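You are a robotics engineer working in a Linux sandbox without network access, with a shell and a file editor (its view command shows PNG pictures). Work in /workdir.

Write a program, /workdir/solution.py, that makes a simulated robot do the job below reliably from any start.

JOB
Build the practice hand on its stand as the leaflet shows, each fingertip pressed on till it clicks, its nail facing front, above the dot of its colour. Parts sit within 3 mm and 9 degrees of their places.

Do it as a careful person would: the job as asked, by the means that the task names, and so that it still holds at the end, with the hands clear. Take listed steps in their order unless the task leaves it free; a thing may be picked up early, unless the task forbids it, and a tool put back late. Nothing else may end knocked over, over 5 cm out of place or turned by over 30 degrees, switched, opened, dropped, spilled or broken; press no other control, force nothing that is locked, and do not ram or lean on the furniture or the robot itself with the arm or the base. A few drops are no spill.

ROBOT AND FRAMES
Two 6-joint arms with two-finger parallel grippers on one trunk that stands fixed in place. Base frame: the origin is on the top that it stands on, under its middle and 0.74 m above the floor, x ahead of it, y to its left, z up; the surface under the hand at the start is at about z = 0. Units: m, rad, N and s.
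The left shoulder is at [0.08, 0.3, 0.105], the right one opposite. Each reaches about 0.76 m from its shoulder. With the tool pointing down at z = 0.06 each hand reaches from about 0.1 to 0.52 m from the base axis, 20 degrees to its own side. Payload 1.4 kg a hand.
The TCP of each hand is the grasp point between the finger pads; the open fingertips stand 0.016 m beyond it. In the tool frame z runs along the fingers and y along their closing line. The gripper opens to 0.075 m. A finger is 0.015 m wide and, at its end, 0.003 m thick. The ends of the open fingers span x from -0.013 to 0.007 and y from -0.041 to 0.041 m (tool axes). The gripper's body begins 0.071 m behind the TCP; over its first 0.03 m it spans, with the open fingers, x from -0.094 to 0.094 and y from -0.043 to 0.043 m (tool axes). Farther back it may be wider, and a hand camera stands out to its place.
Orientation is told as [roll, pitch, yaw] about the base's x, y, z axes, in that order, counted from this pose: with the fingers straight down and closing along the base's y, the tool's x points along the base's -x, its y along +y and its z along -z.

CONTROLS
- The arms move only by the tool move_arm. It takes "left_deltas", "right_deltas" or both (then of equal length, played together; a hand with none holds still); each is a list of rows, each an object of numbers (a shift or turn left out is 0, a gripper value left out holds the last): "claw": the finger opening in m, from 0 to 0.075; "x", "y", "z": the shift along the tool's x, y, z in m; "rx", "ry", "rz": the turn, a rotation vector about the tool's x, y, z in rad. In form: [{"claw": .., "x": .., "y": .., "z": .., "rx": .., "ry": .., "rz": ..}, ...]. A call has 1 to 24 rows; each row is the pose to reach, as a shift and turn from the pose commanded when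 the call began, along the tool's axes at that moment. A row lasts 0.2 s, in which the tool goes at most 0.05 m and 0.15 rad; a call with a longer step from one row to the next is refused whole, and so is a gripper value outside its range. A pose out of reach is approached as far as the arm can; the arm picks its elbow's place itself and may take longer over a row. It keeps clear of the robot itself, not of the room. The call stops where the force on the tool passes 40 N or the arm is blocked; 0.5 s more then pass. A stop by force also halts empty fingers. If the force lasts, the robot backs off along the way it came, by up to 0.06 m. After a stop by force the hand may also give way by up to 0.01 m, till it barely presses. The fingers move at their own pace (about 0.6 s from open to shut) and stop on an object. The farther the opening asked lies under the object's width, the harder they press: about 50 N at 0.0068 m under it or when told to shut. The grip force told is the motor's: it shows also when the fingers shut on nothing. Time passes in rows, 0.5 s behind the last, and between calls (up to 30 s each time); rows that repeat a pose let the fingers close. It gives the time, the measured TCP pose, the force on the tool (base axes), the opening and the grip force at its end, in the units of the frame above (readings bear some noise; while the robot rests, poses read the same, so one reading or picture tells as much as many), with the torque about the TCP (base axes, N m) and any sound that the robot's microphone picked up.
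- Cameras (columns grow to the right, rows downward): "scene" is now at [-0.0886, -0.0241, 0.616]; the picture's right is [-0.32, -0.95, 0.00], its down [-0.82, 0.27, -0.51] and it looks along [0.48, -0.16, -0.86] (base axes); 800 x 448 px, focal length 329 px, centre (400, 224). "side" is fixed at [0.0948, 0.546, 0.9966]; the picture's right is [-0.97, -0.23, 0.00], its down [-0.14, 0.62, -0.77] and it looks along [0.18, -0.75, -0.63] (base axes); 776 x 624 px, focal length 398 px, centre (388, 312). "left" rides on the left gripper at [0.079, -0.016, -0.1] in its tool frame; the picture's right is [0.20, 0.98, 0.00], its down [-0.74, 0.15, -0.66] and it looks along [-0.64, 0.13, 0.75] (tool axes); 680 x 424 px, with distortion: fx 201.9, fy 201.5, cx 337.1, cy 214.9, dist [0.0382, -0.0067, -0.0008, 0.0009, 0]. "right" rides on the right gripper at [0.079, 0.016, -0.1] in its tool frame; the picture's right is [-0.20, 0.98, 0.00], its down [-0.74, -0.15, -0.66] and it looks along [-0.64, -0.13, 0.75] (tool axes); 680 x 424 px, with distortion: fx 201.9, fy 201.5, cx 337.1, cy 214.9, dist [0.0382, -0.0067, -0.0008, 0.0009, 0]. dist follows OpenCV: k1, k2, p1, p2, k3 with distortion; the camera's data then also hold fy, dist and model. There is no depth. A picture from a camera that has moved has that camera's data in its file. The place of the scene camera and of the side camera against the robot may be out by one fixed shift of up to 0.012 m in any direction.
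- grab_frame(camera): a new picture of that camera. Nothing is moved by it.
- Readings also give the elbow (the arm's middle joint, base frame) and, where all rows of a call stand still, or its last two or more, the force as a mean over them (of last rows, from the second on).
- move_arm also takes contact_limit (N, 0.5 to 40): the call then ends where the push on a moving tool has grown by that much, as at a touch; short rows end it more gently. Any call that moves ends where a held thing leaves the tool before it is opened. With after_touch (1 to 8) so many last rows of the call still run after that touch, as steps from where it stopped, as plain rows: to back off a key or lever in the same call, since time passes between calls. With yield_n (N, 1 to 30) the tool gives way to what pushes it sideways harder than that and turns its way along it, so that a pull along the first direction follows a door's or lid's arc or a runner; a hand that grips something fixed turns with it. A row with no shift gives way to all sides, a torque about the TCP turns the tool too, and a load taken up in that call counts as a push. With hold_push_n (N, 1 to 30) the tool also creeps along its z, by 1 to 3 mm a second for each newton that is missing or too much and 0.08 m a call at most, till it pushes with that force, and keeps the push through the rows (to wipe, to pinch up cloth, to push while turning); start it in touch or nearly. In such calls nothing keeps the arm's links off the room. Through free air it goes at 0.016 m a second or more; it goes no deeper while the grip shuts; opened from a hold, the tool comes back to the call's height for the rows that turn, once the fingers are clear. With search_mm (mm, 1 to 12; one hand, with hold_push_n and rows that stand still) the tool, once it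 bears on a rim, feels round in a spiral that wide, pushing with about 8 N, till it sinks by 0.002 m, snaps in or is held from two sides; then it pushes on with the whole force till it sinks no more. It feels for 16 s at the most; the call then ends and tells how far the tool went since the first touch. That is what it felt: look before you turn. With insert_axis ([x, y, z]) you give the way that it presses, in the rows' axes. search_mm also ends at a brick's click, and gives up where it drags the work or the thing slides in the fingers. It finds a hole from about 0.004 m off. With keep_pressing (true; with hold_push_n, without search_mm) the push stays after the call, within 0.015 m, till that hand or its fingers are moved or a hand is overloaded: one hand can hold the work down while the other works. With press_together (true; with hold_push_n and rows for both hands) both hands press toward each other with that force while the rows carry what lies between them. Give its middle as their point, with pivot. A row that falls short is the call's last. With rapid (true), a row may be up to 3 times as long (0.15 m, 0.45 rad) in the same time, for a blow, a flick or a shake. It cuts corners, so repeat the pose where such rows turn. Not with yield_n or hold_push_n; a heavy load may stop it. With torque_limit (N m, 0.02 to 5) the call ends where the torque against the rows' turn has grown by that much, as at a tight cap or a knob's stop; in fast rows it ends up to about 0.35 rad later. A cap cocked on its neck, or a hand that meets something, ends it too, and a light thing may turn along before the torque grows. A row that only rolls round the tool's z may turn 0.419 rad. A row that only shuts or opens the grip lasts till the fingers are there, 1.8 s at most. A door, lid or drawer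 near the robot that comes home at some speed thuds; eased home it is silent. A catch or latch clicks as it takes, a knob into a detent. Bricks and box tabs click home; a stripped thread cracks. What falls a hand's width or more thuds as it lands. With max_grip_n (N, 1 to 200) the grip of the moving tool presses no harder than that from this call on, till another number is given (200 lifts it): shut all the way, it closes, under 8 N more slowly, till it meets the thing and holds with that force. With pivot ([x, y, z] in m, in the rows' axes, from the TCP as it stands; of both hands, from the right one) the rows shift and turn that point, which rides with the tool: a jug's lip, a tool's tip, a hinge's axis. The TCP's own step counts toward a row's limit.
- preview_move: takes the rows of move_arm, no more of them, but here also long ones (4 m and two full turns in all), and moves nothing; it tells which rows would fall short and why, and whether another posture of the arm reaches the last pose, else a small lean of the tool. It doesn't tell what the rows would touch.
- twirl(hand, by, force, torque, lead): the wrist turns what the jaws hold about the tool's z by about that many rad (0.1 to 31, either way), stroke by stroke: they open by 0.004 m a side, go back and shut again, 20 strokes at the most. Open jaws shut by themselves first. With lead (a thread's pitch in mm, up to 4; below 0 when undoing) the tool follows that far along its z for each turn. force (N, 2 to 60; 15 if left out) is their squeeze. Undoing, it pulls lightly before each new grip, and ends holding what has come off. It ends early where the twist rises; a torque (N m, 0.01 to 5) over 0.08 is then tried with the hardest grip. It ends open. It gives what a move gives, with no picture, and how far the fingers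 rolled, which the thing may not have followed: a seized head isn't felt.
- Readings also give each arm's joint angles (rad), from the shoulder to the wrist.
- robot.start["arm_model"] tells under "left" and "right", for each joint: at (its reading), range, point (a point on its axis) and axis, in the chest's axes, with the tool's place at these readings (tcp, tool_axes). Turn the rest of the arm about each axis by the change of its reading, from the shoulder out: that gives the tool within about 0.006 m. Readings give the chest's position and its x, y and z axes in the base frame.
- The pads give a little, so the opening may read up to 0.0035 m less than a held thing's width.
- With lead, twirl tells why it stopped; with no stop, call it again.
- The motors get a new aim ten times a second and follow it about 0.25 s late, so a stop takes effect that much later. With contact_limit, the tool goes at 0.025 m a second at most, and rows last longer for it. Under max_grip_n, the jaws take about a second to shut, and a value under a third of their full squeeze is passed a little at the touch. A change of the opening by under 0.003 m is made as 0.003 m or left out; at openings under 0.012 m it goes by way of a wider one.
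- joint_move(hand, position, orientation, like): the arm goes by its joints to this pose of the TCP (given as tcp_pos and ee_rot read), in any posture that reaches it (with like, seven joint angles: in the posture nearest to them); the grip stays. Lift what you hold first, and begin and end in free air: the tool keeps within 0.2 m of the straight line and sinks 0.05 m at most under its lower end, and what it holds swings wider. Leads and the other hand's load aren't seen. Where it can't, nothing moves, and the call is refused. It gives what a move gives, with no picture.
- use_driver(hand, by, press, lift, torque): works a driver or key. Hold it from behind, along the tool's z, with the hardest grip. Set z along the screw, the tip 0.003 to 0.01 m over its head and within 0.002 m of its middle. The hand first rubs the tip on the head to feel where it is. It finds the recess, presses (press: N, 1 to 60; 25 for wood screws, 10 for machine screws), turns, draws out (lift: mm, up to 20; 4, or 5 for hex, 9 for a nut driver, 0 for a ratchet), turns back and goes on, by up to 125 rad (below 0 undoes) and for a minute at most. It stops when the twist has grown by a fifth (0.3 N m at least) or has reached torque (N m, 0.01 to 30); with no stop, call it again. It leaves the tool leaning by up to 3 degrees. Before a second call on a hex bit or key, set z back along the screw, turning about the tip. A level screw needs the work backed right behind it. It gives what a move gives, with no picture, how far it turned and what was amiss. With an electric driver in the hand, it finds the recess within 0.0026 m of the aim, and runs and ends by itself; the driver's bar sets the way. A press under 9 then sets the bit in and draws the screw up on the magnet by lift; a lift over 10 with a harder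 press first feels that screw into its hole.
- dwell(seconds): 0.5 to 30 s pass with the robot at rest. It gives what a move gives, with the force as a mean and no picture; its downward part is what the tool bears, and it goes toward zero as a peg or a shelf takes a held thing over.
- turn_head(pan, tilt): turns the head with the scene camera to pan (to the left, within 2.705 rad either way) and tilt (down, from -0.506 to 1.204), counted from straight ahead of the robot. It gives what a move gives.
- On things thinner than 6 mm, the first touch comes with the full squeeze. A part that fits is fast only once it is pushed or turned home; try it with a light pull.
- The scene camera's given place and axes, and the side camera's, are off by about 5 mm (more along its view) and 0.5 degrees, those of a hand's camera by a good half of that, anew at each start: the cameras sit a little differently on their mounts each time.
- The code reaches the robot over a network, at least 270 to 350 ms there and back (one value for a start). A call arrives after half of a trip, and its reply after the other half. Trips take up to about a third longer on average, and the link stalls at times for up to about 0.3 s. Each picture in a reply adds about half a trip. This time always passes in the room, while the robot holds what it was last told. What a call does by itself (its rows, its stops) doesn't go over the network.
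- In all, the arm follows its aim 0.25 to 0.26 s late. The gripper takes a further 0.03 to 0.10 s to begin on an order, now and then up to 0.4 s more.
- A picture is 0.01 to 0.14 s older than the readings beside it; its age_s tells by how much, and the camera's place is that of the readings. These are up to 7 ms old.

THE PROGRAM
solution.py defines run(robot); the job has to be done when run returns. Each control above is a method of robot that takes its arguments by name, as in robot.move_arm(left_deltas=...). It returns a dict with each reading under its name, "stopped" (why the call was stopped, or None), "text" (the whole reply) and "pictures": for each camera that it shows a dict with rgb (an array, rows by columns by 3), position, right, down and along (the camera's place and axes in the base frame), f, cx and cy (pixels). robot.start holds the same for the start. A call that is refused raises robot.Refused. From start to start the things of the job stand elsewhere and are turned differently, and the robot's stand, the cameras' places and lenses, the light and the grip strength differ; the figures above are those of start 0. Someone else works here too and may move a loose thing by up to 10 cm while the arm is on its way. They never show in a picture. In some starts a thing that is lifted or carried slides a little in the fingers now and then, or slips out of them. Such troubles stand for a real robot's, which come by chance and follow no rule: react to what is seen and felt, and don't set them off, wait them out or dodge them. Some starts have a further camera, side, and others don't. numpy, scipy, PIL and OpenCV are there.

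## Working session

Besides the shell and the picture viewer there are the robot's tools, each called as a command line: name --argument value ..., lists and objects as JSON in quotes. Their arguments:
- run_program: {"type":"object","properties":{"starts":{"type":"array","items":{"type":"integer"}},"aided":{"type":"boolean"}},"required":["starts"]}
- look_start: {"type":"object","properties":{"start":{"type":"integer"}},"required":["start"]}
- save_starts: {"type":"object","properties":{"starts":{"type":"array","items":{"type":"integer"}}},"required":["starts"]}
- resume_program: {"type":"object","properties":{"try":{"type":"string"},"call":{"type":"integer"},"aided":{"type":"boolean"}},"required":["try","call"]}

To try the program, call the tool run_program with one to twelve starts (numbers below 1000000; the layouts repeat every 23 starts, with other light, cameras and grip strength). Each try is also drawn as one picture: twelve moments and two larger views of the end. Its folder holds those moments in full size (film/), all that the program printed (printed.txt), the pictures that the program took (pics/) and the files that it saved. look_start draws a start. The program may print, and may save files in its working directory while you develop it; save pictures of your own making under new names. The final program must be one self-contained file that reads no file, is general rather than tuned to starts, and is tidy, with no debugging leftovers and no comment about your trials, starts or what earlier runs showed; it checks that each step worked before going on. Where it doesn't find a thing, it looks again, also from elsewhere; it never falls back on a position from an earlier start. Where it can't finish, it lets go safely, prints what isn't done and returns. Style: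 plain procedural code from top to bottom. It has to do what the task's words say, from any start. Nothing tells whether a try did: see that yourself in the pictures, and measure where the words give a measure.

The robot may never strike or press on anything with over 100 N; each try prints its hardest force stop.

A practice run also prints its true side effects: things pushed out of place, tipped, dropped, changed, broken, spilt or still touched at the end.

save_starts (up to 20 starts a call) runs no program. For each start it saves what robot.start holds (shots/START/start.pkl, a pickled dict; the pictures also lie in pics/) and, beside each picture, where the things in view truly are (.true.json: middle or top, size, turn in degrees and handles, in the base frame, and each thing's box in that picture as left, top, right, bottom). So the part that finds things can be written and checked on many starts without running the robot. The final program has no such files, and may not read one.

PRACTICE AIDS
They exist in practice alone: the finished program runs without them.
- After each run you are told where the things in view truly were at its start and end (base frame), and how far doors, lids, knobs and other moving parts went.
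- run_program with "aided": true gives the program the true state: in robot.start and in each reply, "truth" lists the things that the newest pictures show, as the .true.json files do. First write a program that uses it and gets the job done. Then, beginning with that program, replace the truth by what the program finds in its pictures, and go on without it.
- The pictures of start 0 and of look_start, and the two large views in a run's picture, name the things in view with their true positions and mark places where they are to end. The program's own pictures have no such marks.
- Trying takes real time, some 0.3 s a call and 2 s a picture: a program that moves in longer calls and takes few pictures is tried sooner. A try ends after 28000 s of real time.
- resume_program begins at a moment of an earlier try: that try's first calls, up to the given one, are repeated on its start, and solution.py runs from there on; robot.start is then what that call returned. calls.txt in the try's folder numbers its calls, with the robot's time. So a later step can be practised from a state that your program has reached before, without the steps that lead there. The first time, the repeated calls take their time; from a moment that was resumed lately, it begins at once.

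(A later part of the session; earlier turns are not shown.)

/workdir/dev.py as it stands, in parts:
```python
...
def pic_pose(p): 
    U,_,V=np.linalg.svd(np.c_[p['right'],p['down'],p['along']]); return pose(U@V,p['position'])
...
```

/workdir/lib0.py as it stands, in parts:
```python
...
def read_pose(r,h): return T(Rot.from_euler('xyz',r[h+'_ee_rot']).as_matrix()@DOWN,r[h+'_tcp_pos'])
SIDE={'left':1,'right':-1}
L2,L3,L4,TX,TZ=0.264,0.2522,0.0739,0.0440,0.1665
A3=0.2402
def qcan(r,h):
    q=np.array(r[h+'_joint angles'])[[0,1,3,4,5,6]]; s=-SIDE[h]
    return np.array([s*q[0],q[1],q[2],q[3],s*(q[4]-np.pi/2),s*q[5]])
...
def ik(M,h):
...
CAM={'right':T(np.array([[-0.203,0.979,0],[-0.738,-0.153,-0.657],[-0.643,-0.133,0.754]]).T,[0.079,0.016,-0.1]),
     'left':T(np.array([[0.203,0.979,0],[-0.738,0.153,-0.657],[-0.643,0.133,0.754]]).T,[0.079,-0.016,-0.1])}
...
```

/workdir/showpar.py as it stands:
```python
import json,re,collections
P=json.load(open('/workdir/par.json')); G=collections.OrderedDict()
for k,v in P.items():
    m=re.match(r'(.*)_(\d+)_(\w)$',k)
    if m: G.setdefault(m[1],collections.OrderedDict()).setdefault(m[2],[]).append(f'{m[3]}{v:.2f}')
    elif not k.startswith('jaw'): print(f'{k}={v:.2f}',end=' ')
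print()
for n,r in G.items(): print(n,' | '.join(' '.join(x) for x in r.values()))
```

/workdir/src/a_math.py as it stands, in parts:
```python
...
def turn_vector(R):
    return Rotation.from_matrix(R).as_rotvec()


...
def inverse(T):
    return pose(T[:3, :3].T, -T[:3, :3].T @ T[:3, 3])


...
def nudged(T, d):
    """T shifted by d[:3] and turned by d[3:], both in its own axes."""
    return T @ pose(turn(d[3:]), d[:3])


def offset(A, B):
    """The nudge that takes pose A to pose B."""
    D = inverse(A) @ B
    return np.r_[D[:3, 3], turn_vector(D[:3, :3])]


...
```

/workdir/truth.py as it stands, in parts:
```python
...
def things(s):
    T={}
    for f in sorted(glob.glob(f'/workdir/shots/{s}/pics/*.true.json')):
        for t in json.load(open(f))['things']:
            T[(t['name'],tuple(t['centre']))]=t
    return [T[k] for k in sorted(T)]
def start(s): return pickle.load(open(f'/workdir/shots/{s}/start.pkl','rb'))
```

```bash
cd /workdir && cat shapes0.py dev.py calib.py ba.py truth.py; python3 showpar.py
```

```text
PAR=dict(st_a=75,st_b=55,st_r=10,st_c=0.8,st_z0=0.5,st_hx=0.,st_hy=0.,st_ha=14.5,st_hb=8.5,strip_y=-39,strip_a=72,strip_b=12,dot_y=-39,dot_r=7.5,dot0=62,dot1=33,dot2=11,dot3=-11,dot4=-33,
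 fh_a=100,fh_b=120,fh_r=10,fh_c=0.8,fh_z0=0.5,fh_ha=6.,fh_hb=6.,ph_ha=15.,ph_hb=9.,ph_y0=50.,ph_y1=-55.,ph_x=0.,
 jaw_x0=-4.,jaw_x1=4.,jaw_t=3.,jaw_z=16.,jaw_X0=-40.,jaw_X1=-5.,jaw_T=30.,jaw_Z=-55.)
def loft(p,name,rows,n=6):
    "rows: z,a,b,ra,x,y ; adjustable by keys name_i_k"
    R=[]
    for i,row in enumerate(rows):
        v=[p.setdefault(f'{name}_{i}_{k}',float(x)) if not isinstance(x,str) else float(x) for k,x in zip(['z','a','b','e','x','y'],row)]
        R.append(ring(v[0],v[1],v[2],min(v[1],v[3]*v[2])-1e-6,v[2],v[4],v[5],n))
    return R
def plate(a,b,r,c,h,z0): return np.vstack([ring(-h+z0,a,b,r),ring(-c,a,b,r),ring(0,a-c,b-c,r-c)])
def rect(z,a,b,x=0.,y=0.,r=0.3): return ring(z,a,b,r,r,x,y,n=1)
def post(p,key,z0,z1,a,b,c=0.8):
    a=p.setdefault(key+'_a',a); b=p.setdefault(key+'_b',b); c=p.setdefault(key+'_c',c); r=p.setdefault(key+'_r',0.8); z1=z0+p.setdefault(key+'_l',z1-z0)
    return np.vstack([ring(z0,a,b,r,r,n=2),ring(z1-np.sign(z1-z0)*c,a,b,r,r,n=2),ring(z1,a-c,b-c,r/2,r/2,n=2)])
FING={'little':(38,8,7.5),'finger':(54,9,8.5),'long':(66,9,8.5),'thumb':(34,10.5,10)}
TIPS={'red':9.4,'pink':8.,'yellow':8.1,'teal':7.9,'blue':7.4}
def geo(name,p):
    if name=='stand':
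        return [(PURPLE,plate(p['st_a'],p['st_b'],p['st_r'],p['st_c'],24,p['st_z0']))],[(DARK,PURPLE,rect(0,p['st_ha'],p['st_hb'],p['st_hx'],p['st_hy'])),(WHITE,PURPLE,rect(0,p['strip_a'],p['strip_b'],0,p['strip_y']))]+[(RED+i,WHITE,ring(0,p['dot_r'],p['dot_r'],x=p['dot%d'%i],y=p['dot_y'])) for i in range(5)]
    if name=='finger holder':
        return [(GREY,plate(p['fh_a'],p['fh_b'],p['fh_r'],p['fh_c'],16,p['fh_z0']))],[(DARK,GREY,rect(0,p['fh_ha'],p['fh_hb'],-39,50))]
    if name=='palm holder':
        return [(GREY,plate(p['fh_a'],p['fh_b'],p['fh_r'],p['fh_c'],20,p['fh_z0']))],[(DARK,GREY,rect(0,p['ph_ha'],p['ph_hb'],p['ph_x'],p['ph_y1']))]
    if name in FING:
        L,a,b=FING[name]
        R=loft(p,name,[(str(t*L),a*s,b*s,'9','0','0') for t,s in [(0,.93),(.15,.97),(.35,.98),(.6,.95),(.85,.92),(1,.85)]],4)
        return [(SKIN,np.vstack(R[i:i+2])) for i in range(5)]+[(STEEL,post(p,'stud',L,L+7,3.2,3.2)),(STEEL,post(p,'peg',0,-12,4.5,4.5))],[]
    if name in TIPS:
        r=p.setdefault(name+'_r',TIPS[name])/8; sc=np.array([r,r,1])
        R=loft(p,'tip',[('0',7.3,7,'9','0',0),('6',7.8,7.5,'9','0',0),('12',7.8,7.3,'9','0',0),('18',7.3,6.5,'9','0',0),('23',6,5.3,'9','0',0),('26.5',4,3.6,'9','0',0),(28.5,1.2,1.1,'9','0',0)],4)
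        N=[]
        for i,(z,w,y,c) in enumerate([(8,3,-7.5,.5),(11,5.8,-7.7,2.5),(18,6.6,-7.8,3),(26,6.3,-7.6,2.8),(32,4.8,-7.3,1.5),(35,3,-7.1,.6),(36.5,.8,-7,.1)]):
            if i in(0,6): z=p.setdefault(f'nail_{i}_z',z)
            w=p.setdefault(f'nail_{i}_w',w); y=p.setdefault(f'nail_{i}_y',y); c=p.setdefault(f'nail_{i}_c',c)
            t=np.linspace(-1,1,7); N.append(np.vstack([np.c_[t*w,y+c*t*t,z+0*t],[[-w,y+c+.6,z],[w,y+c+.6,z]]])*MM)
        return [(SKIN,np.vstack(R)*sc),(RED+list(TIPS).index(name),np.vstack(N)*sc)],[(HOLE,SKIN,rect(0,p.setdefault('tip_ha',3.6),p.setdefault('tip_hb',3.6))[::-1])]
    if name=='wrist':
        R=loft(p,'wrist',[('0',30,20.5,1,'0','0'),('4',30,20.5,1,'0','0'),('14',28.5,19,1,'0','0'),('24',27,17.5,1,'0','0'),('34',26.5,17,1,'0','0'),('42',27,17,1,'0','0')])
        return [(SKIN,np.vstack(R[i:i+2])) for i in range(5)]+[(STEEL,post(p,'tenon',0,-16,13,7))],[(HOLE,SKIN,rect(42,p.setdefault('wh_a',13.5),p.setdefault('wh_b',7.5)))]
    if name=='palm':
        R=loft(p,'palm',[('0',27,17,1,0,0),('10',29,17,1,0,0),('25',35,16.5,1,0,0),('45',41,15.5,1,0,0),('65',44,14,1,0,0),('84',44.5,12,1,0,0),('86',43,10.5,1,0,0)])
        B=loft(p,'ball',[('12',8,9,'9',24,0),('22',13,13,'9',32,0),('34',13,13,'9',46,0),('46',11.5,11.5,'9',57,0),(56,10.5,10,'9',62,0)],4)
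        ha,hb=p.setdefault('fk_a',4.8),p.setdefault('fk_b',4.8)
        return [(SKIN,np.vstack(R[i:i+2])) for i in range(6)]+[(SKIN,np.vstack(B[i:i+2])) for i in range(4)]+[(STEEL,post(p,'tenon',0,-16,13,7))],[(HOLE,SKIN,rect(86,ha,hb,p.setdefault('fk_%d'%i,33.-22*i),p.setdefault('fk_y',0.))) for i in range(4)]+[(HOLE,SKIN,rect(p['ball_4_z'],ha,hb,p.setdefault('tk_x',62.),p.setdefault('tk_y',0.)))]
    if name in('jaw+','jaw-'):
        s=1 if name=='jaw+' else -1
        V=[(p['jaw_x0'],0,p['jaw_z']),(p['jaw_x1'],0,p['jaw_z']),(p['jaw_x0'],p['jaw_t'],p['jaw_z']),(p['jaw_x1'],p['jaw_t'],p['jaw_z']),(-50,0,-71),(-5,0,-62),(-50,35,-71),(-5,35,-62)]
        return [(DARK,np.array(V)*[1,s,1]*MM)],[]
    if name=='body':
        return [(DARK,np.array([(x,y,z) for x in(-80,-10) for y in(-100,100) for z in(-66,-200)])*MM)],[]
import glob,pickle,sys,time,json
for _f in ['src/a_math.py','src/c_sight.py','src/d_view.py','shapes0.py']: exec(compile(open('/workdir/'+_f).read(),_f,'exec'))
np.set_printoptions(precision=3,suppress=True,linewidth=200)
def pic_pose(p): 
    U,_,V=np.linalg.svd(np.c_[p['right'],p['down'],p['along']]); return pose(U@V,p['position'])
def draw(view,lines,z=2,crop=None,txt=None):
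    im=np.clip(view['rgb'][:,:,::-1]*215,0,255).astype(np.uint8)
    x0=y0=0
    if crop is not None:
        x0,y0,w,h=[int(c) for c in crop]; x0=int(np.clip(x0,0,im.shape[1]-w)); y0=int(np.clip(y0,0,im.shape[0]-h)); im=im[y0:y0+h,x0:x0+w]
    im=cv2.resize(im,None,fx=z,fy=z,interpolation=cv2.INTER_CUBIC)
    for l in lines:
        for i,uv in enumerate(l['uv']):
            c=(0,255,0) if 'ok' not in l or l['ok'][i] else (0,0,255)
            p=((uv-[x0,y0]+0.5)*z-0.5)
            if z>=2.5: cv2.circle(im,(int(p[0]*16),int(p[1]*16)),14,c,-1,cv2.LINE_AA,4)
            else: cv2.circle(im,(int(round(p[0])),int(round(p[1]))),0,c,-1)
    if txt is not None: cv2.putText(im,str(txt),(5,20),0,0.6,(0,0,255),2)
    return im
def tile(ims,n,path):
    ims=list(ims)
    while len(ims)%n: ims.append(ims[0]*0)
    cv2.imwrite(path,np.vstack([np.hstack(ims[i:i+n]) for i in range(0,len(ims),n)]))
from dev import *
import truth as TR, lib0
NAME={'hand stand':'stand','practice little finger':'little','practice finger':'finger','practice long finger':'long','practice thumb':'thumb','wrist piece':'wrist','palm piece':'palm','finger holder':'finger holder','palm holder':'palm holder',**{c+' fingertip':c for c in TIPS}}
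def true_pose(t):
    n=NAME[t['name']]; c=np.array(t['centre']); R=turn(EZ*t['yaw']*DEG)
    z={'stand':.024,'finger holder':.016,'palm holder':.02}.get(n)
    if z is None: z=t['foot_top_z'][0]+(0 if n in TIPS else .016 if n in('wrist','palm') else .012)
    T=pose(R,[c[0],c[1],z])
    if n=='palm': T=T@shift(-0.0135,0,0)
    return n,T
def grip_placed(h,gap,shapes):
    C=inverse(lib0.CAM[h])
    return [(shapes['jaw+'],C@shift(0,gap/2,0)),(shapes['jaw-'],C@shift(0,-gap/2,0)),(shapes['body'],C)]
def measure(view,placed,k,reach,spacing=3):
    l=outline(view,placed,k,spacing)
    if len(l['uv'])==0: return None
    s,w=edge_profiles(view,l,reach); l['s']=s; l['w']=w
    return l
def pick(l,pred,sig):
    g=l['w']*np.exp(-0.5*((l['s']-pred[:,None])/sig)**2); b=g.argmax(1); i=np.arange(len(b))
    return l['s'][i,b],g[i,b]
def fit_cam(view,C,things,shapes,grip,use,sched=((24,12),(16,7),(10,4),(6,2),(4,1.2),(3,1))):
    C0=C.copy(); Pr=np.diag(1/np.r_[[.008]*3,[.06]*3]**2)
    for reach,sig in sched:
        placed=[(shapes[n],inverse(C)@T) for n,T in things]+grip
        ls=[(k,measure(view,placed,k,reach,5)) for k,(n,T) in enumerate(things) if n in use]; ls=[(k,l) for k,l in ls if l is not None]
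        if not ls: return C,0,[]
        J=np.vstack([pixel_slopes(view,placed[k][1],l)[1] for k,l in ls]); L={q:np.concatenate([l[q] for k,l in ls]) for q in('s','w')}
        d=np.zeros(6)
        for it in range(4):
            s,w=pick(L,J@d,sig); W=w/(sig*2)**2
            d=np.linalg.solve(J.T@(J*W[:,None])+Pr,J.T@(W*s)-Pr@offset(C0,C))
        C=nudged(C,d)
    for k,l in ls: l['ok']=pick(l,0*l['s'][:,0],1.)[1]>.2
    return C,w.sum()/(len(w)+20),[l for k,l in ls]
if __name__=='__main__':
    L=pickle.load(open('runs/006_start0/log.pkl','rb')); P=[l for l in L if l['kind']=='pic']
    things=[true_pose(t) for t in TR.things(0) if t['name'] in NAME]
    shapes={n:solid(*geo(n,PAR)) for n in list(NAME.values())+['jaw+','jaw-','body']}
    tint={h:table_tint([l['pic'] for l in P if l['cam']==h]) for h in('left','right')}
    out=[];ims=[]; rng=np.random.default_rng(0)
    for i,l in enumerate(P):
        t0=time.time()
        h=l['cam']; view=prepare(l['pic'],tint[h]); C0=pic_pose(l['pic']); grip=grip_placed(h,.075,shapes)
        use=set(NAME.values())-{'wrist'}
        res=[fit_cam(view,nudged(C0,np.r_[0,0,0,d]),things,shapes,grip,use) for d in [np.zeros(3)]+list(rng.normal(0,.035,(3,3)))]
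        C,sc,ls=max(res,key=lambda r:r[1])
        print(i,h,round(sc,2),(C[:3,3]-C0[:3,3])*1000,turn_vector(C[:3,:3]@C0[:3,:3].T)/DEG,round(time.time()-t0,1))
        out.append(C); ims.append(draw(view,ls,1,txt=i))
    pickle.dump(out,open('cams0.pkl','wb')); tile([ims[i] for i in(1,3,9,12,17,18,24,29,34)],3,'v/a.png')
from calib import *
import scipy.sparse as sp, scipy.sparse.linalg as spl, os
OUT=pickle.load(open(sys.argv[1],'rb')); NAMES=sorted(set(NAME.values()))
if os.path.exists('par.json'): PAR.update(json.load(open('par.json')))
for n in NAMES: geo(n,PAR)
PAR0=dict(PAR); FIX={'st_a','fh_b','st_hx','yellow_r'}
def corners(n,p):
    pc,mk=geo(n,p); return np.vstack([x[1] for x in pc]+[m[2] for m in mk])
VIEWS=[]
for s,o in OUT.items():
    P=[l for l in pickle.load(open(f"runs/{o['run']}/log.pkl",'rb')) if l['kind']=='pic' and l['tag'] not in('grip','jaws')]
    o['things']=[list(t) for t in o['things']]; o.setdefault('prior',[T.copy() for n,T in o['things']])
    for i,l in enumerate(P):
        if o['sc'][i]>0.42: VIEWS.append((s,i,l['cam'],l['pic']))
keys=[k for k in PAR if k not in FIX and not k.startswith('jaw')]
for reach,sig in eval(sys.argv[2]):
    shapes={n:solid(*geo(n,PAR)) for n in NAMES+['jaw+','jaw-','body']}
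    dV={}
    for n in NAMES:
        V0=corners(n,PAR); dV[n]=[]
        for j,k in enumerate(keys):
            D=(corners(n,{**PAR,k:PAR[k]+0.01})-V0)/0.01
            if abs(D).max()>1e-9: dV[n].append((j,D))
    idx={}; N=len(keys)+2
    for s,o in OUT.items():
        for k in range(len(o['things'])): idx[s,'t',k]=N; N+=6
    for s,i,h,p in VIEWS: idx[s,'c',i]=N; N+=6
    R=[];Cc=[];Vv=[];S=[];Wt=[];M=0;tag=[];base=[]
    for s,i,h,p in VIEWS:
        o=OUT[s]; view=prepare(p,o['tint'][h]); C=o['cams'][i]
        placed=[(shapes[n],inverse(C)@T) for n,T in o['things']]+grip_placed(h,.075,shapes)
        for k,(n,T) in enumerate(o['things']):
            l=measure(view,placed,k,reach,3 if 'holder' not in n else 6)
            if l is None: continue
            Jt,Jc=pixel_slopes(view,placed[k][1],l); m=len(Jt); e=shapes[n]['edges'][l['edge']]
            cols=[j for j,D in dV[n]]+list(range(idx[s,'t',k],idx[s,'t',k]+6))+list(range(idx[s,'c',i],idx[s,'c',i]+6))+[len(keys),len(keys)+1]
            J=np.c_[np.array([((D[e[:,0]]*(1-l['part'][:,None])+D[e[:,1]]*l['part'][:,None])*Jt[:,:3]).sum(1) for j,D in dV[n]]).T,Jt,Jc,l['normal']]
            r,c=np.nonzero(J); R.append(r+M); Cc.append(np.array(cols)[c]); Vv.append(J[r,c]); M+=m; S.append(l['s']); Wt.append(l['w']); tag+=[(n,a) for a in l['inner']]
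            base.append(np.where(l['inner']==STEEL,.5,1))
    J=sp.csr_matrix((np.concatenate(Vv),(np.concatenate(R),np.concatenate(Cc))),shape=(M,N)); L=dict(s=np.vstack(S),w=np.vstack(Wt)); base=np.concatenate(base)
    pw=np.zeros(N); pr=np.zeros(N); pw[:len(keys)]=[1/(.1 if k.endswith('_e') else .5)**2 for k in keys]; pw[len(keys):len(keys)+2]=1
    for s,o in OUT.items():
        for k,(n,T) in enumerate(o['things']):
            a=idx[s,'t',k]; up=o['prior'][k][2,2]>.9999
            pw[a:a+6]=1/np.array([.0005,.0005,.0001 if n in('stand','finger holder','palm holder') else .0003,.002,.002,.01] if up else [.01,.01,.01,.2,.2,.2])**2; pr[a:a+6]=offset(T,o['prior'][k]) if up else 0
    for s,i,h,p in VIEWS: a=idx[s,'c',i]; pw[a:a+6]=1/np.r_[[.005]*3,[.02]*3]**2
    d=np.zeros(N)
    for it in range(5):
        s_,w=pick(L,J@d,sig); W=w*base/(sig*1.5)**2
        d=spl.spsolve((J.T@sp.diags(W)@J+sp.diags(pw)).tocsc(),J.T@(W*s_)+pw*pr)
    res=s_-J@d
    for j,k in enumerate(keys): PAR[k]+=d[j]
    for k in PAR:
        if k.endswith('_c') or k in('stud_r','peg_r','tenon_r'): PAR[k]=max(PAR[k],0.05)
    for s,o in OUT.items():
        for k,t in enumerate(o['things']): a=idx[s,'t',k]; t[1]=nudged(t[1],d[a:a+6])
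    for s,i,h,p in VIEWS: a=idx[s,'c',i]; OUT[s]['cams'][i]=nudged(OUT[s]['cams'][i],d[a:a+6])
    print(reach,sig,M,'score',w.mean().round(3),'rms',np.sqrt((w*res**2).sum()/w.sum()).round(3),'pp',d[len(keys):len(keys)+2],flush=True)
tag=np.array([f'{a}/{b}' for a,b in tag])
print('; '.join(f"{t} {w[tag==t].mean():.2f} {np.sqrt(np.average(res[tag==t]**2,weights=w[tag==t]+1e-9)):.2f}" for t in np.unique(tag)))
json.dump(PAR,open('par.json','w')); pickle.dump(OUT,open('ba1.pkl','wb'))
import json,glob,pickle
def things(s):
    T={}
    for f in sorted(glob.glob(f'/workdir/shots/{s}/pics/*.true.json')):
        for t in json.load(open(f))['things']:
            T[(t['name'],tuple(t['centre']))]=t
    return [T[k] for k in sorted(T)]
def start(s): return pickle.load(open(f'/workdir/shots/{s}/start.pkl','rb'))
st_a=75.00 st_b=54.99 st_r=12.28 st_c=1.02 st_z0=2.02 st_hx=0.00 st_hy=8.03 st_ha=15.33 st_hb=10.38 strip_y=-36.03 strip_a=71.10 strip_b=12.13 dot_y=-36.05 dot_r=8.49 dot0=61.01 dot1=33.01 dot2=10.95 dot3=-10.97 dot4=-32.95 fh_a=99.95 fh_b=120.00 fh_r=10.09 fh_c=0.05 fh_z0=0.84 fh_ha=5.95 fh_hb=4.72 ph_ha=14.87 ph_hb=9.94 ph_y0=50.00 ph_y1=-55.24 ph_x=0.06 blue_r=7.72 tip_ha=5.26 tip_hb=4.83 stud_a=4.02 stud_b=3.02 stud_c=0.19 stud_r=1.51 stud_l=7.83 peg_a=4.50 peg_b=4.50 peg_c=0.80 peg_r=0.81 peg_l=-12.00 fk_a=5.48 fk_b=4.84 tenon_a=13.53 tenon_b=7.62 tenon_c=0.81 tenon_r=0.62 tenon_l=-15.92 fk_0=32.99 fk_y=0.50 fk_1=11.06 fk_2=-10.83 fk_3=-32.70 tk_x=61.06 tk_y=0.41 pink_r=8.14 red_r=9.62 teal_r=8.10 wh_a=14.19 wh_b=7.31 yellow_r=8.10 
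tip a7.85 b7.46 y0.40 | a8.05 b7.76 y0.36 | a8.11 b7.72 y0.32 | a7.65 b7.27 y0.43 | a6.50 b6.21 y0.32 | a3.63 b3.61 y0.31 | z27.22 a0.84 b0.95 y0.01
nail z9.02 w3.13 y-7.81 c0.60 | w6.11 y-7.71 c2.11 | w7.29 y-7.54 c3.07 | w6.93 y-7.28 c2.66 | w5.27 y-6.95 c1.34 | w3.12 y-6.66 c0.19 | z36.47 w0.86 y-6.94 c0.12
finger a8.16 b6.84 | a8.87 b8.62 | a8.50 b8.15 | a9.05 b8.59 | a8.18 b7.86 | a7.98 b7.56
little a7.12 b4.80 | a7.96 b7.62 | a7.52 b7.25 | a7.99 b7.70 | a7.26 b7.08 | a7.04 b6.65
long a8.28 b7.42 | a8.82 b8.55 | a8.48 b8.17 | a8.98 b8.67 | a8.10 b7.83 | a8.05 b7.55
palm a25.79 b14.30 e0.92 x0.82 y-0.82 | a30.00 b18.54 e1.21 x0.44 y0.08 | a36.18 b16.43 e0.99 x2.02 y-0.14 | a41.19 b15.51 e1.01 x0.10 y-0.09 | a44.77 b14.53 e0.90 x0.23 y-0.10 | a45.55 b13.09 e0.85 x0.15 y0.09 | a43.98 b10.78 e0.87 x0.21 y-0.06
ball a8.92 b12.88 x25.52 y-0.20 | a17.47 b15.53 x34.78 y-0.13 | a17.45 b14.48 x50.53 y-0.03 | a15.07 b13.30 x57.76 y-0.06 | z53.85 a11.43 b11.39 x61.06 y-0.11
thumb a7.25 b6.36 | a10.63 b10.11 | a10.32 b9.83 | a10.77 b10.30 | a10.22 b9.63 | a9.45 b8.97
wrist a28.88 b19.16 e0.97 | a30.30 b21.07 e1.06 | a29.00 b19.75 e1.08 | a27.94 b18.89 e1.11 | a27.85 b18.12 e1.09 | a28.41 b17.43 e1.03
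```

```bash
cd /workdir && python3 -c "
import truth,json
for t in truth.things(0): print(json.dumps(t))
"; ls start0/pics; cat solution.py; cat runs/006_start0/calls.txt | head -5; ls runs
```

```text
{"name": "blue fingertip", "centre": [0.274, -0.457, 0.034], "size": [0.015, 0.015, 0.036], "yaw": -100.0, "tilt": 0, "foot_top_z": [0.016, 0.053], "box": [403, 334, 408, 343]}
{"name": "finger holder", "centre": [0.317, -0.504, 0.012], "size": [0.2, 0.24, 0.023], "yaw": -100.0, "tilt": 0, "foot_top_z": [0.0, 0.023], "box": [356, 308, 435, 361]}
{"name": "hand stand", "centre": [0.213, -0.192, 0.012], "size": [0.15, 0.11, 0.024], "yaw": 91.0, "tilt": 0, "foot_top_z": [0.0, 0.024], "box": [386, 381, 429, 430]}
{"name": "palm holder", "centre": [0.328, 0.108, 0.01], "size": [0.2, 0.24, 0.02], "yaw": -84.0, "tilt": 0, "foot_top_z": [0.0, 0.02], "box": [285, 449, 392, 534]}
{"name": "palm piece", "centre": [0.377, 0.112, 0.055], "size": [0.116, 0.034, 0.102], "yaw": -84.0, "tilt": 0, "foot_top_z": [0.004, 0.106], "box": [309, 454, 329, 479]}
{"name": "pink fingertip", "centre": [0.261, -0.534, 0.034], "size": [0.016, 0.016, 0.036], "yaw": -100.0, "tilt": 0, "foot_top_z": [0.016, 0.053]}
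{"name": "practice finger", "centre": [0.353, -0.589, 0.041], "size": [0.018, 0.017, 0.073], "yaw": -100.0, "tilt": 0, "foot_top_z": [0.004, 0.077], "box": [390, 302, 394, 316]}
{"name": "practice finger", "centre": [0.38, -0.436, 0.041], "size": [0.018, 0.017, 0.073], "yaw": -100.0, "tilt": 0, "foot_top_z": [0.004, 0.077], "box": [372, 327, 377, 342]}
{"name": "practice little finger", "centre": [0.367, -0.513, 0.033], "size": [0.016, 0.015, 0.057], "yaw": -100.0, "tilt": 0, "foot_top_z": [0.004, 0.061], "box": [382, 318, 386, 329]}
{"name": "practice long finger", "centre": [0.36, -0.551, 0.047], "size": [0.018, 0.017, 0.085], "yaw": -100.0, "tilt": 0, "foot_top_z": [0.004, 0.089], "box": [386, 305, 390, 322]}
{"name": "practice thumb", "centre": [0.406, -0.368, 0.027], "size": [0.021, 0.02, 0.053], "yaw": 156.0, "tilt": 0, "foot_top_z": [0.0, 0.053], "box": [360, 345, 366, 357]}
{"name": "purple t-shirt", "centre": [0.449, -0.806, 0.046], "corners": [[0.544, -0.908, 0.015], [0.529, -0.711, 0.005], [0.403, -0.689, 0.01], [0.361, -0.892, 0.068]], "top_z": 0.141, "own_corners": [[0.547, -0.849, 0.002], [0.515, -0.83, 0.002], [0.545, -0.767, 0.031], [0.544, -0.78, 0.004]], "lies_open": 0.12, "neck": [0.39, -0.785, 0.079], "box": [356, 250, 409, 300]}
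{"name": "red fingertip", "centre": [0.268, -0.496, 0.034], "size": [0.019, 0.019, 0.036], "yaw": -100.0, "tilt": 0, "foot_top_z": [0.016, 0.053], "box": [407, 328, 412, 336]}
{"name": "teal fingertip", "centre": [0.254, -0.572, 0.034], "size": [0.016, 0.016, 0.036], "yaw": -100.0, "tilt": 0, "foot_top_z": [0.016, 0.053], "box": [414, 315, 419, 323]}
{"name": "wrist piece", "centre": [0.19, 0.1, 0.031], "size": [0.06, 0.041, 0.058], "yaw": -175.0, "tilt": 8, "foot_top_z": [-0.002, 0.064], "box": [383, 484, 408, 509]}
{"name": "yellow fingertip", "centre": [0.281, -0.419, 0.034], "size": [0.016, 0.016, 0.036], "yaw": -100.0, "tilt": 0, "foot_top_z": [0.016, 0.053], "box": [399, 341, 404, 350]}
000_left.json
000_left.png
000_right.json
000_right.png
000_scene.json
000_scene.png
000_side.json
000_side.png
import sys; sys.path.insert(0,'/workdir')
from lib0 import *
def run(robot):
    b=Bot(robot)
    tr=robot.start['truth']; tr=tr['things'] if isinstance(tr,dict) else tr
    key=tuple([t for t in tr if t['name']=='hand stand'][0]['centre'][:2])
    s,W=pickle.load(open('/workdir/views1.pkl','rb'))[key]
    for h,name,M in W:
        if name=='jm': b.jm(h,M); continue
        b.jline(h,M,hold=2)
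        if name: b.pic(h,name)
    if s==9:
        qr,ql=pickle.load(open('/workdir/gv.pkl','rb'))
        b.jm('left',fk(ql,'left')); b.jm('right',fk(qr,'right'))
        for claw in (0.075,0.016):
            for a in np.linspace(-np.pi/2,np.pi/2,5):
                q=qr.copy(); q[5]=a; b.jline('right',fk(q,'right'),hold=3,claw=claw); b.pic('left','grip')
        for claw in (0.0,0.02,0.045,0.075):
            b.jline('right',fk(np.array([0.35,0.3,1.5,1.2,0,0]),'right'),hold=4,claw=claw); b.pic('right','jaws')
        M0=tool([0.38,-0.15,0.23],20,35); b.jline('right',M0,hold=3)
        q0=ik(M0,'right'); rng=np.random.default_rng(0)
        for k in range(50):
            q=q0+rng.normal(0,1,6)*rng.choice([.01,.02,.035])
            b.jline('right',fk(q,'right'),hold=int(rng.choice([0,1,4])))
            if k%5==0: b.rec('dwell','right',robot.dwell(seconds=1.0))
    b.save()
1 1.3 s joint_move
2 5.7 s move_arm
3 6.0 s grab_frame
4 8.2 s move_arm
5 10.8 s move_arm
004_start1
005_start0
006_start0
007_start10
007_start3
007_start8
007_start9
```

View /workdir/start0/pics/000_scene.png

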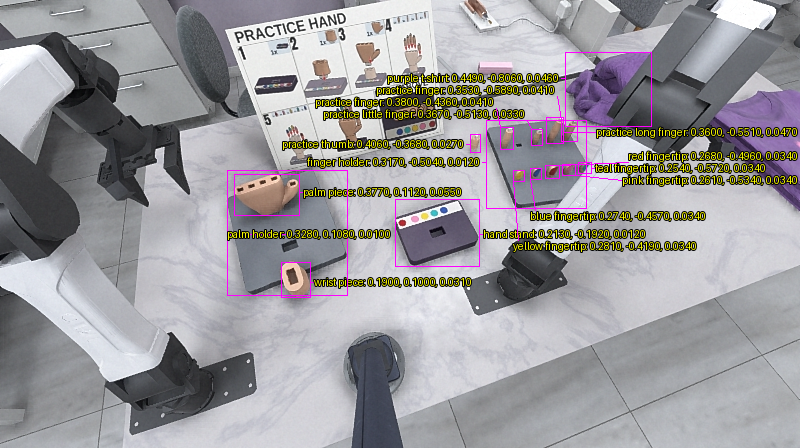

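View /workdir/start0/pics/000_side.png

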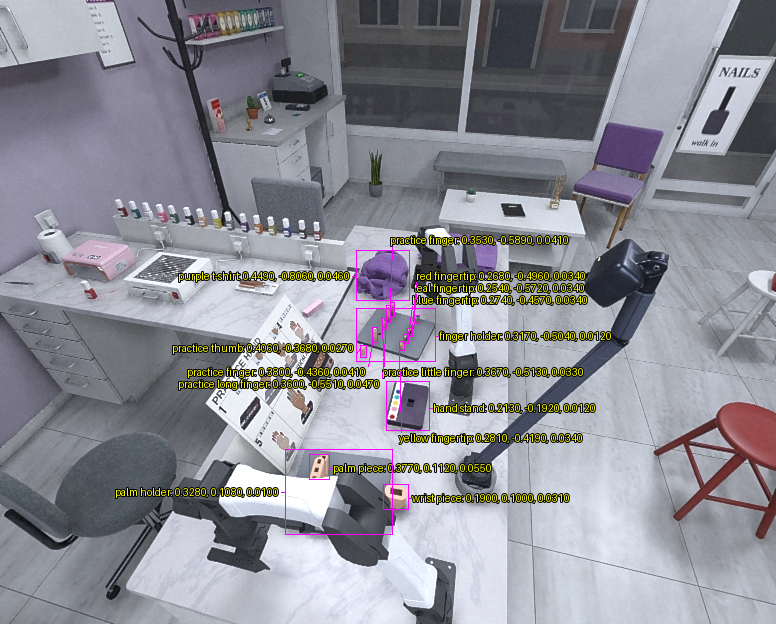

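```bash
cd /workdir && python3 -c "
import truth,json
for s in range(23):
    T=truth.things(s); o=[]
    for t in T:
        n=t['name']
        if 'size' not in t: continue
        if n in('hand stand','finger holder','palm holder','wrist piece','palm piece','practice thumb') or (t['tilt']>3):
            o.append('%s(%.2f,%.2f,%.3f y%d t%d)'%(n.replace('practice ','').replace(' fingertip','').replace(' piece','').replace('hand ','').replace('finger holder','FH').replace('palm holder','PH'),*t['centre'],t['yaw'],t['tilt']))
    print(s,' '.join(o))
"
```

```text
0 FH(0.32,-0.50,0.012 y-100 t0) stand(0.21,-0.19,0.012 y91 t0) PH(0.33,0.11,0.010 y-84 t0) palm(0.38,0.11,0.055 y-84 t0) thumb(0.41,-0.37,0.027 y156 t0) wrist(0.19,0.10,0.031 y-175 t8)
1 FH(0.27,-0.22,0.012 y-87 t0) stand(0.14,0.06,0.012 y4 t0) PH(0.28,0.29,0.010 y-96 t0) palm(0.33,0.28,0.055 y-96 t0) thumb(0.20,-0.40,0.010 y16 t89) wrist(0.23,0.29,0.033 y-96 t0)
2 FH(0.16,-0.09,0.012 y135 t0) stand(0.40,-0.28,0.012 y116 t0) PH(0.65,-0.47,0.010 y138 t0) palm(0.61,-0.51,0.055 y138 t0) thumb(0.02,-0.14,0.027 y97 t0) wrist(0.69,-0.43,0.033 y138 t0)
3 FH(0.32,-0.50,0.012 y-86 t0) stand(0.27,-0.21,0.012 y57 t0) PH(0.33,0.11,0.010 y-98 t0) palm(0.38,0.10,0.055 y-98 t0) thumb(0.12,-0.58,0.010 y98 t89) teal(0.28,-0.59,0.024 y-47 t92) wrist(0.27,0.12,0.033 y-98 t0) yellow(0.28,-0.40,0.024 y-178 t92)
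4 FH(0.30,-0.47,0.012 y-90 t0) stand(0.28,-0.23,0.012 y-18 t0) PH(0.33,0.14,0.010 y-83 t0) palm(0.38,0.14,0.055 y-84 t0) thumb(0.21,-0.59,0.027 y-92 t0) wrist(0.13,0.13,0.019 y-83 t95) yellow(0.24,-0.39,0.024 y21 t91)
5 FH(0.30,-0.47,0.012 y-90 t0) stand(0.22,-0.20,0.012 y109 t0) PH(0.24,0.12,0.010 y-103 t0) palm(0.29,0.11,0.055 y-103 t0) pink(0.24,-0.52,0.024 y-2 t91) thumb(0.32,-0.31,0.010 y175 t89) wrist(0.18,0.14,0.033 y-103 t0) yellow(0.24,-0.40,0.024 y154 t92)
6 FH(0.30,-0.47,0.012 y-90 t0) stand(0.25,-0.21,0.012 y75 t0) PH(0.26,0.10,0.010 y-93 t0) palm(0.31,0.09,0.055 y-93 t0) pink(0.24,-0.51,0.024 y-153 t92) thumb(0.44,-0.53,0.027 y161 t0) wrist(0.20,0.10,0.033 y-93 t0)
7 FH(0.14,-0.08,0.012 y135 t0) stand(0.40,-0.27,0.012 y-27 t0) PH(0.58,-0.45,0.010 y141 t0) palm(0.55,-0.49,0.055 y141 t0) thumb(0.25,0.01,0.027 y149 t0) wrist(0.61,-0.41,0.033 y141 t0)
8 FH(0.16,-0.09,0.012 y135 t0) stand(0.32,-0.21,0.012 y123 t0) PH(0.61,-0.42,0.010 y152 t0) palm(0.44,-0.42,0.016 y-115 t92) thumb(0.17,-0.23,0.027 y-86 t0) wrist(0.53,-0.33,0.031 y-29 t8)
9 FH(0.16,-0.09,0.012 y135 t0) stand(0.41,-0.21,0.012 y112 t0) PH(0.62,-0.44,0.010 y151 t0) palm(0.60,-0.48,0.055 y151 t0) thumb(0.21,-0.24,0.027 y-177 t0) wrist(0.52,-0.29,0.019 y-116 t95)
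10 FH(0.30,-0.38,0.012 y-90 t0) stand(0.21,-0.19,0.012 y11 t0) PH(0.29,0.20,0.010 y-89 t0) palm(0.21,0.09,0.051 y125 t0) pink(0.24,-0.42,0.024 y22 t92) thumb(0.44,-0.35,0.027 y76 t0) wrist(0.23,0.20,0.033 y-89 t0)
11 FH(0.26,-0.23,0.012 y-90 t0) stand(0.21,0.06,0.012 y32 t0) PH(0.27,0.30,0.010 y-81 t0) palm(0.32,0.31,0.055 y-81 t0) thumb(0.39,-0.18,0.027 y150 t0) teal(0.22,-0.32,0.024 y-82 t92) wrist(0.15,0.18,0.031 y4 t8)
12 FH(0.16,-0.09,0.012 y135 t0) stand(0.41,-0.25,0.012 y24 t0) PH(0.60,-0.46,0.010 y165 t0) palm(0.59,-0.51,0.055 y165 t0) thumb(0.04,-0.17,0.027 y-23 t0) wrist(0.62,-0.41,0.033 y165 t0)
13 FH(0.32,-0.47,0.012 y-85 t0) stand(0.25,-0.19,0.012 y2 t0) PH(0.29,0.13,0.010 y-88 t0) palm(0.34,0.13,0.055 y-88 t0) thumb(0.14,-0.56,0.010 y-84 t89) wrist(0.24,0.12,0.033 y-88 t0) yellow(0.27,-0.41,0.024 y-21 t91)
14 FH(0.15,-0.09,0.012 y137 t0) stand(0.34,-0.22,0.012 y-107 t0) PH(0.59,-0.51,0.010 y125 t0) palm(0.48,-0.46,0.051 y-69 t0) thumb(0.16,-0.25,0.027 y-92 t0) teal(0.13,0.01,0.024 y61 t92) wrist(0.54,-0.30,0.029 y163 t0)
15 FH(0.16,-0.09,0.012 y135 t0) stand(0.35,-0.25,0.012 y-31 t0) PH(0.55,-0.47,0.010 y146 t0) palm(0.52,-0.51,0.055 y146 t0) thumb(0.16,0.08,0.027 y44 t0) wrist(0.66,-0.38,0.031 y99 t7)
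16 FH(0.15,-0.09,0.012 y137 t0) stand(0.43,-0.24,0.012 y-159 t0) PH(0.51,-0.45,0.010 y137 t0) palm(0.48,-0.49,0.055 y137 t0) thumb(0.14,-0.15,0.031 y137 t0) wrist(0.64,-0.32,0.019 y103 t95)
17 blue(0.23,-0.07,0.024 y-157 t81) FH(0.16,-0.09,0.012 y135 t0) stand(0.40,-0.25,0.012 y156 t0) PH(0.57,-0.48,0.010 y139 t0) palm(0.54,-0.52,0.055 y139 t0) thumb(0.06,-0.15,0.026 y167 t89) wrist(0.60,-0.44,0.033 y139 t0) yellow(0.28,-0.11,0.024 y90 t92)
18 FH(0.16,-0.09,0.012 y135 t0) stand(0.43,-0.22,0.012 y3 t0) PH(0.60,-0.45,0.010 y125 t0) palm(0.56,-0.47,0.055 y125 t0) thumb(0.32,-0.07,0.027 y62 t0) red(0.19,-0.04,0.026 y-81 t88) wrist(0.64,-0.41,0.033 y125 t0)
19 FH(0.30,-0.47,0.012 y-90 t0) stand(0.27,-0.21,0.012 y143 t0) PH(0.23,0.14,0.010 y-98 t0) palm(0.28,0.13,0.055 y-98 t0) thumb(0.44,-0.42,0.027 y160 t0) wrist(0.18,0.14,0.033 y-98 t0)
20 stand(0.40,-0.26,0.012 y108 t0) PH(0.57,-0.47,0.010 y139 t0) palm(0.47,-0.59,0.039 y-41 t48) thumb(0.11,0.05,0.027 y-118 t0) wrist(0.60,-0.42,0.033 y139 t0)
21 FH(0.16,-0.09,0.012 y135 t0) stand(0.35,-0.17,0.012 y-119 t0) PH(0.58,-0.49,0.010 y159 t0) palm(0.56,-0.54,0.055 y159 t0) thumb(0.13,-0.26,0.027 y119 t0) wrist(0.60,-0.44,0.033 y159 t0)
22 FH(0.15,-0.08,0.012 y135 t0) stand(0.36,-0.26,0.012 y-155 t0) PH(0.53,-0.46,0.010 y122 t0) palm(0.49,-0.49,0.055 y122 t0) thumb(0.27,-0.13,0.027 y-48 t0) teal(0.14,0.01,0.024 y29 t92) wrist(0.58,-0.43,0.033 y122 t0)
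```

```bash
cd /workdir && python3 -c "
import pickle,numpy as np
L=pickle.load(open('runs/006_start0/log.pkl','rb'))
print(L[1]['r']['text'])
import truth
s=truth.start(0); print(s.keys()); print(s['text'][:3000])
"; ls pics | head; ls v | wc -l
```

```text
clock: 5.7
left_tcp_pos: [0.3995, 0.2932, 0.1165]
left_ee_rot: [-0.018, -0.004, 0.005]
left_wrist_force: [0.1, 0.3, 0.8]
left_mean force: [-0.02, 0.31, 0.06]
left_torque: [0.01, 0.02, -0.02]
left_finger_gap: 0.075
left_grasp_force: 0.1
left_joint angles: [0.01, 0.433, 0.0, 1.33, 1.375, 1.553, 0.016]
left_elbow: [0.1909, 0.299, 0.3449]
right_tcp_pos: [0.3282, -0.4949, 0.1129]
right_ee_rot: [-0.726, -0.379, 1.304]
right_wrist_force: [3.5, -5.5, 2.7]
right_mean force: [2.65, -5.51, 2.34]
right_torque: [0.08, 0.19, -0.1]
right_finger_gap: 0.075
right_grasp_force: 0.1
right_joint angles: [-0.817, -0.272, 0.0, 2.29, 0.579, 0.948, -1.796]
right_elbow: [0.0248, -0.2629, 0.3589]
right joints allow a turn about the tool's z of: [4.014, -0.175]
chest position: [-0.0001, 0.0001, 0.105]
chest axes: [[1.0, 0.0, 0.0], [0.0, 1.0, 0.0], [0.0, 0.0, 1.0]]
head pan, tilt: [-0.325, 1.035]
dict_keys(['stopped', 'text', 'clock', 'left_tcp_pos', 'left_ee_rot', 'left_wrist_force', 'left_torque', 'left_finger_gap', 'left_grasp_force', 'left_joint angles', 'left_elbow', 'right_tcp_pos', 'right_ee_rot', 'right_wrist_force', 'right_torque', 'right_finger_gap', 'right_grasp_force', 'right_joint angles', 'right_elbow', 'chest position', 'chest axes', 'head pan, tilt', 'pictures', 'arm_model'])
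clock: 0.0
left_tcp_pos: [0.3993, 0.2935, 0.1165]
left_ee_rot: [-0.018, -0.004, 0.007]
left_wrist_force: [-0.7, -0.1, 0.9]
left_torque: [-0.02, -0.01, 0.02]
left_finger_gap: 0.075
left_grasp_force: 0.1
left_joint angles: [0.009, 0.433, 0.0, 1.33, 1.375, 1.553, 0.016]
left_elbow: [0.1909, 0.299, 0.3449]
right_tcp_pos: [0.1872, -0.6288, 0.1164]
right_ee_rot: [0.007, 0.009, -0.019]
right_wrist_force: [-0.3, 0.1, 0.1]
right_torque: [0.0, 0.01, -0.04]
right_finger_gap: 0.075
right_grasp_force: 0.1
right_joint angles: [-1.089, 0.396, 0.0, 1.384, 1.372, 1.574, -1.072]
right_elbow: [0.1159, -0.4081, 0.3491]
chest position: [-0.0001, 0.0001, 0.105]
chest axes: [[1.0, 0.0, 0.0], [0.0, 1.0, 0.0], [0.0, 0.0, 1.0]]
head pan, tilt: [-0.325, 1.035]
13
```

```bash
cd /workdir && cat > armfit.py <<'EOF'
from calib import *
from lib0 import fk,ik,qcan,read_pose,CAM,SIDE,Rz,Ry,Rx,T as TT,L2,L3,L4,A3,TX,TZ
from scipy.optimize import least_squares
OUT=pickle.load(open('ba1.pkl','rb'))
D={}
for s,o in OUT.items():
    L=pickle.load(open(f"runs/{o['run']}/log.pkl",'rb'))
    prev={}
    i=-1; hist={'left':[],'right':[]}
    for l in L:
        if l['kind']!='pic':
            for h in hist: hist[h].append(ik(read_pose(l['r'],h),h))
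            continue
        if l['tag'] in('grip','jaws'): continue
        i+=1; h=l['cam']
        if o['sc'][i]>0.42:
            M=read_pose(l['r'],h); q=ik(M,h)
            D.setdefault((s,h),[]).append(dict(q=q,qr=qcan(l['r'],h),qc=ik(l['cmd'][h],h),C=o['cams'][i],C0=pic_pose(l['pic']),M=M,sc=o['sc'][i],prev=hist[h][-2] if len(hist[h])>1 else q,i=i))
pickle.dump(D,open('armdata.pkl','wb'))
for k,v in D.items():
    print(k,len(v),np.std([d['q']-d['qr'] for d in v],0)*1e3,np.mean([d['q']-d['qr'] for d in v],0)*1e3)
    X=np.array([offset(CAM[k[1]],inverse(d['M'])@d['C0']) for d in v]); print('    ',X.mean(0)*1e3,X.std(0)*1e3)
EOF
export OMP_NUM_THREADS=1 OPENBLAS_NUM_THREADS=1; python3 armfit.py
```

```text
(0, 'right') 22 [0.817 0.791 1.006 1.378 0.934 0.93 ] [ 0.123  0.134 -0.221  0.626 -0.108 -0.493]
     [-0.126  0.966  0.539 -1.007 -1.328  0.217] [1.119 0.525 0.951 2.797 2.07  2.238]
(0, 'left') 15 [0.612 1.223 1.516 1.369 1.066 1.147] [-0.014 -0.011 -0.468  0.663 -0.003 -0.054]
     [-0.258  0.577  0.032  0.159 -0.75   0.603] [0.311 0.33  0.351 1.669 1.358 1.184]
(3, 'left') 8 [0.794 0.766 1.044 1.018 0.931 1.131] [-0.607 -0.079 -0.997  0.933 -0.285 -0.78 ]
     [-0.346  0.383  0.234  0.211 -0.649  0.503] [0.308 0.146 0.144 0.518 0.417 0.771]
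(3, 'right') 12 [0.746 0.929 0.872 1.427 1.118 1.052] [-0.127 -0.24  -0.303  0.635 -0.071  0.545]
     [ 0.031  0.823 -0.284  0.232 -0.239  0.685] [0.635 0.534 1.034 0.701 1.129 0.521]
(8, 'right') 23 [0.782 0.771 1.09  1.341 0.909 1.152] [-0.134 -0.238 -0.04   0.065  0.359  0.067]
     [ 0.966  0.608 -0.489  0.445  1.074 -0.116] [0.672 0.566 0.939 1.29  1.203 1.71 ]
(9, 'right') 13 [0.778 1.008 1.712 1.603 1.252 1.456] [-0.183  0.684 -1.195  1.023 -0.674 -0.398]
     [ 0.513  0.807  0.672  0.64  -1.028 -0.196] [1.117 0.312 0.445 1.3   1.042 1.043]
(10, 'left') 10 [0.874 0.923 1.053 1.334 0.914 1.057] [ 0.113  0.432 -0.471  0.54  -0.057 -0.262]
     [-0.413  0.484 -0.006  0.152  0.457  0.351] [0.263 0.197 0.203 0.664 1.252 1.418]
(10, 'right') 11 [0.954 1.038 1.108 0.899 1.101 1.015] [-0.538  0.26  -0.616  0.631 -0.505 -0.536]
     [ 0.8    0.751 -0.441  0.372  0.231 -0.011] [1.003 0.459 0.909 0.822 1.96  1.144]
```

```bash
cd /workdir && cat > t1.py <<'EOF'
from calib import *
from lib0 import fk,ik,qcan,read_pose,CAM
for h in('left','right'):
    X=[]
    for s in range(23):
        st=TR.start(s); X.append(offset(CAM[h],inverse(read_pose(st,h))@pic_pose(st['pictures'][h])))
    X=np.array(X)*1e3; print(h,X.mean(0),X.std(0))
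    M=nudged(CAM[h],X.mean(0)/1e3); print(M.round(5)); print(Rotation.from_matrix(M[:3,:3]).as_euler('ZXZ',degrees=True), turn_vector(M[:3,:3]))
print(st['pictures']['left'].keys(),{k:v for k,v in st['pictures']['left'].items() if k!='rgb'})
print(st['arm_model'])
EOF
python3 t1.py
```

```text
left [-0.427  0.476 -0.14   0.138 -0.317 -0.103] [0.298 0.209 0.178 1.039 0.841 1.063]
[[ 0.203 -0.738 -0.643  0.079]
 [ 0.979  0.153  0.133 -0.016]
 [ 0.    -0.657  0.754 -0.1  ]
 [ 0.     0.     0.     1.   ]]
[-101.673   41.057  179.963] [-0.599 -0.489  1.304]
right [-0.035  0.576 -0.457  0.17  -0.266  0.009] [0.965 0.717 0.687 1.117 1.132 1.099]
[[-0.203 -0.738 -0.643  0.079]
 [ 0.979 -0.153 -0.133  0.016]
 [ 0.    -0.657  0.754 -0.101]
 [ 0.     0.     0.     1.   ]]
[-78.276  41.055 179.993] [-0.515 -0.633  1.69 ]
dict_keys(['position', 'right', 'down', 'along', 'f', 'cx', 'cy', 'fy', 'dist', 'model', 'age_s', 'rgb']) {'position': array([0.321, 0.277, 0.216]), 'right': array([-0.209,  0.978, -0.023]), 'down': array([0.735, 0.173, 0.656]), 'along': array([ 0.645,  0.12 , -0.754]), 'f': 201.9, 'cx': 337.1, 'cy': 214.9, 'fy': 201.5, 'dist': array([ 0.038, -0.007, -0.001,  0.001,  0.   ]), 'model': 'radial', 'age_s': 0.123}
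{'left': {'at': [0.01152, 0.43302, 0.0, 1.33308, 1.37131, 1.54811, 0.0171], 'range': [[-2.58309, 3.01942], [-1.53589, 2.05949], [0.0, 0.0], [0.03491, 3.05433], [-1.53589, 1.53589], [0.03491, 3.10669], [-2.05949, 2.05949]], 'point': [[0.06, 0.3, -0.0409], [0.08, 0.2997, 0.0], [0.08, 0.2997, 0.0], [0.1908, 0.2985, 0.2397], [0.4427, 0.2956, 0.251], [0.4825, 0.2952, 0.1771], [0.4432, 0.2948, 0.1417]], 'axis': [[0.0, 0.0, -1.0], [0.0115, 0.9999, 0.0], [0.0, 0.0, 0.0], [0.0115, 0.9999, 0.0], [0.0115, 0.9999, 0.0], [0.9999, -0.0115, 0.0041], [-0.0038, 0.0227, 0.9997]], 'slides': [False, False, False, False, False, False, False], 'tcp': [0.3997, 0.2916, 0.0106], 'tool_axes': [[-1.0, -0.0057, -0.0037], [-0.0056, 0.9997, -0.0227], [0.0038, -0.0227, -0.9997]]}, 'right': {'at': [0.01012, 0.44855, 0.0, 1.28631, 1.41284, 1.55422, 0.02025], 'range': [[-2.58309, 3.01942], [-1.53589, 2.05949], [0.0, 0.0], [0.03491, 3.05433], [-1.53589, 1.53589], [0.03491, 3.10669], [-2.05949, 2.05949]], 'point': [[0.06, -0.3, -0.0409], [0.08, -0.2998, 0.0], [0.08, -0.2998, 0.0], [0.1945, -0.2986, 0.2379], [0.446, -0.2961, 0.2571], [0.485, -0.2957, 0.1829], [0.4453, -0.2955, 0.1478]], 'axis': [[0.0, 0.0, 1.0], [-0.0101, 1.0, 0.0], [0.0, 0.0, 0.0], [-0.0101, 1.0, 0.0], [-0.0101, 1.0, 0.0], [-0.9999, -0.0101, 0.0061], [-0.0063, 0.0166, -0.9998]], 'slides': [False, False, False, False, False, False, False], 'tcp': [0.4005, -0.2929, 0.0171], 'tool_axes': [[-0.9999, 0.0101, 0.0064], [0.0102, 0.9998, 0.0165], [-0.0063, 0.0166, -0.9998]]}}
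```

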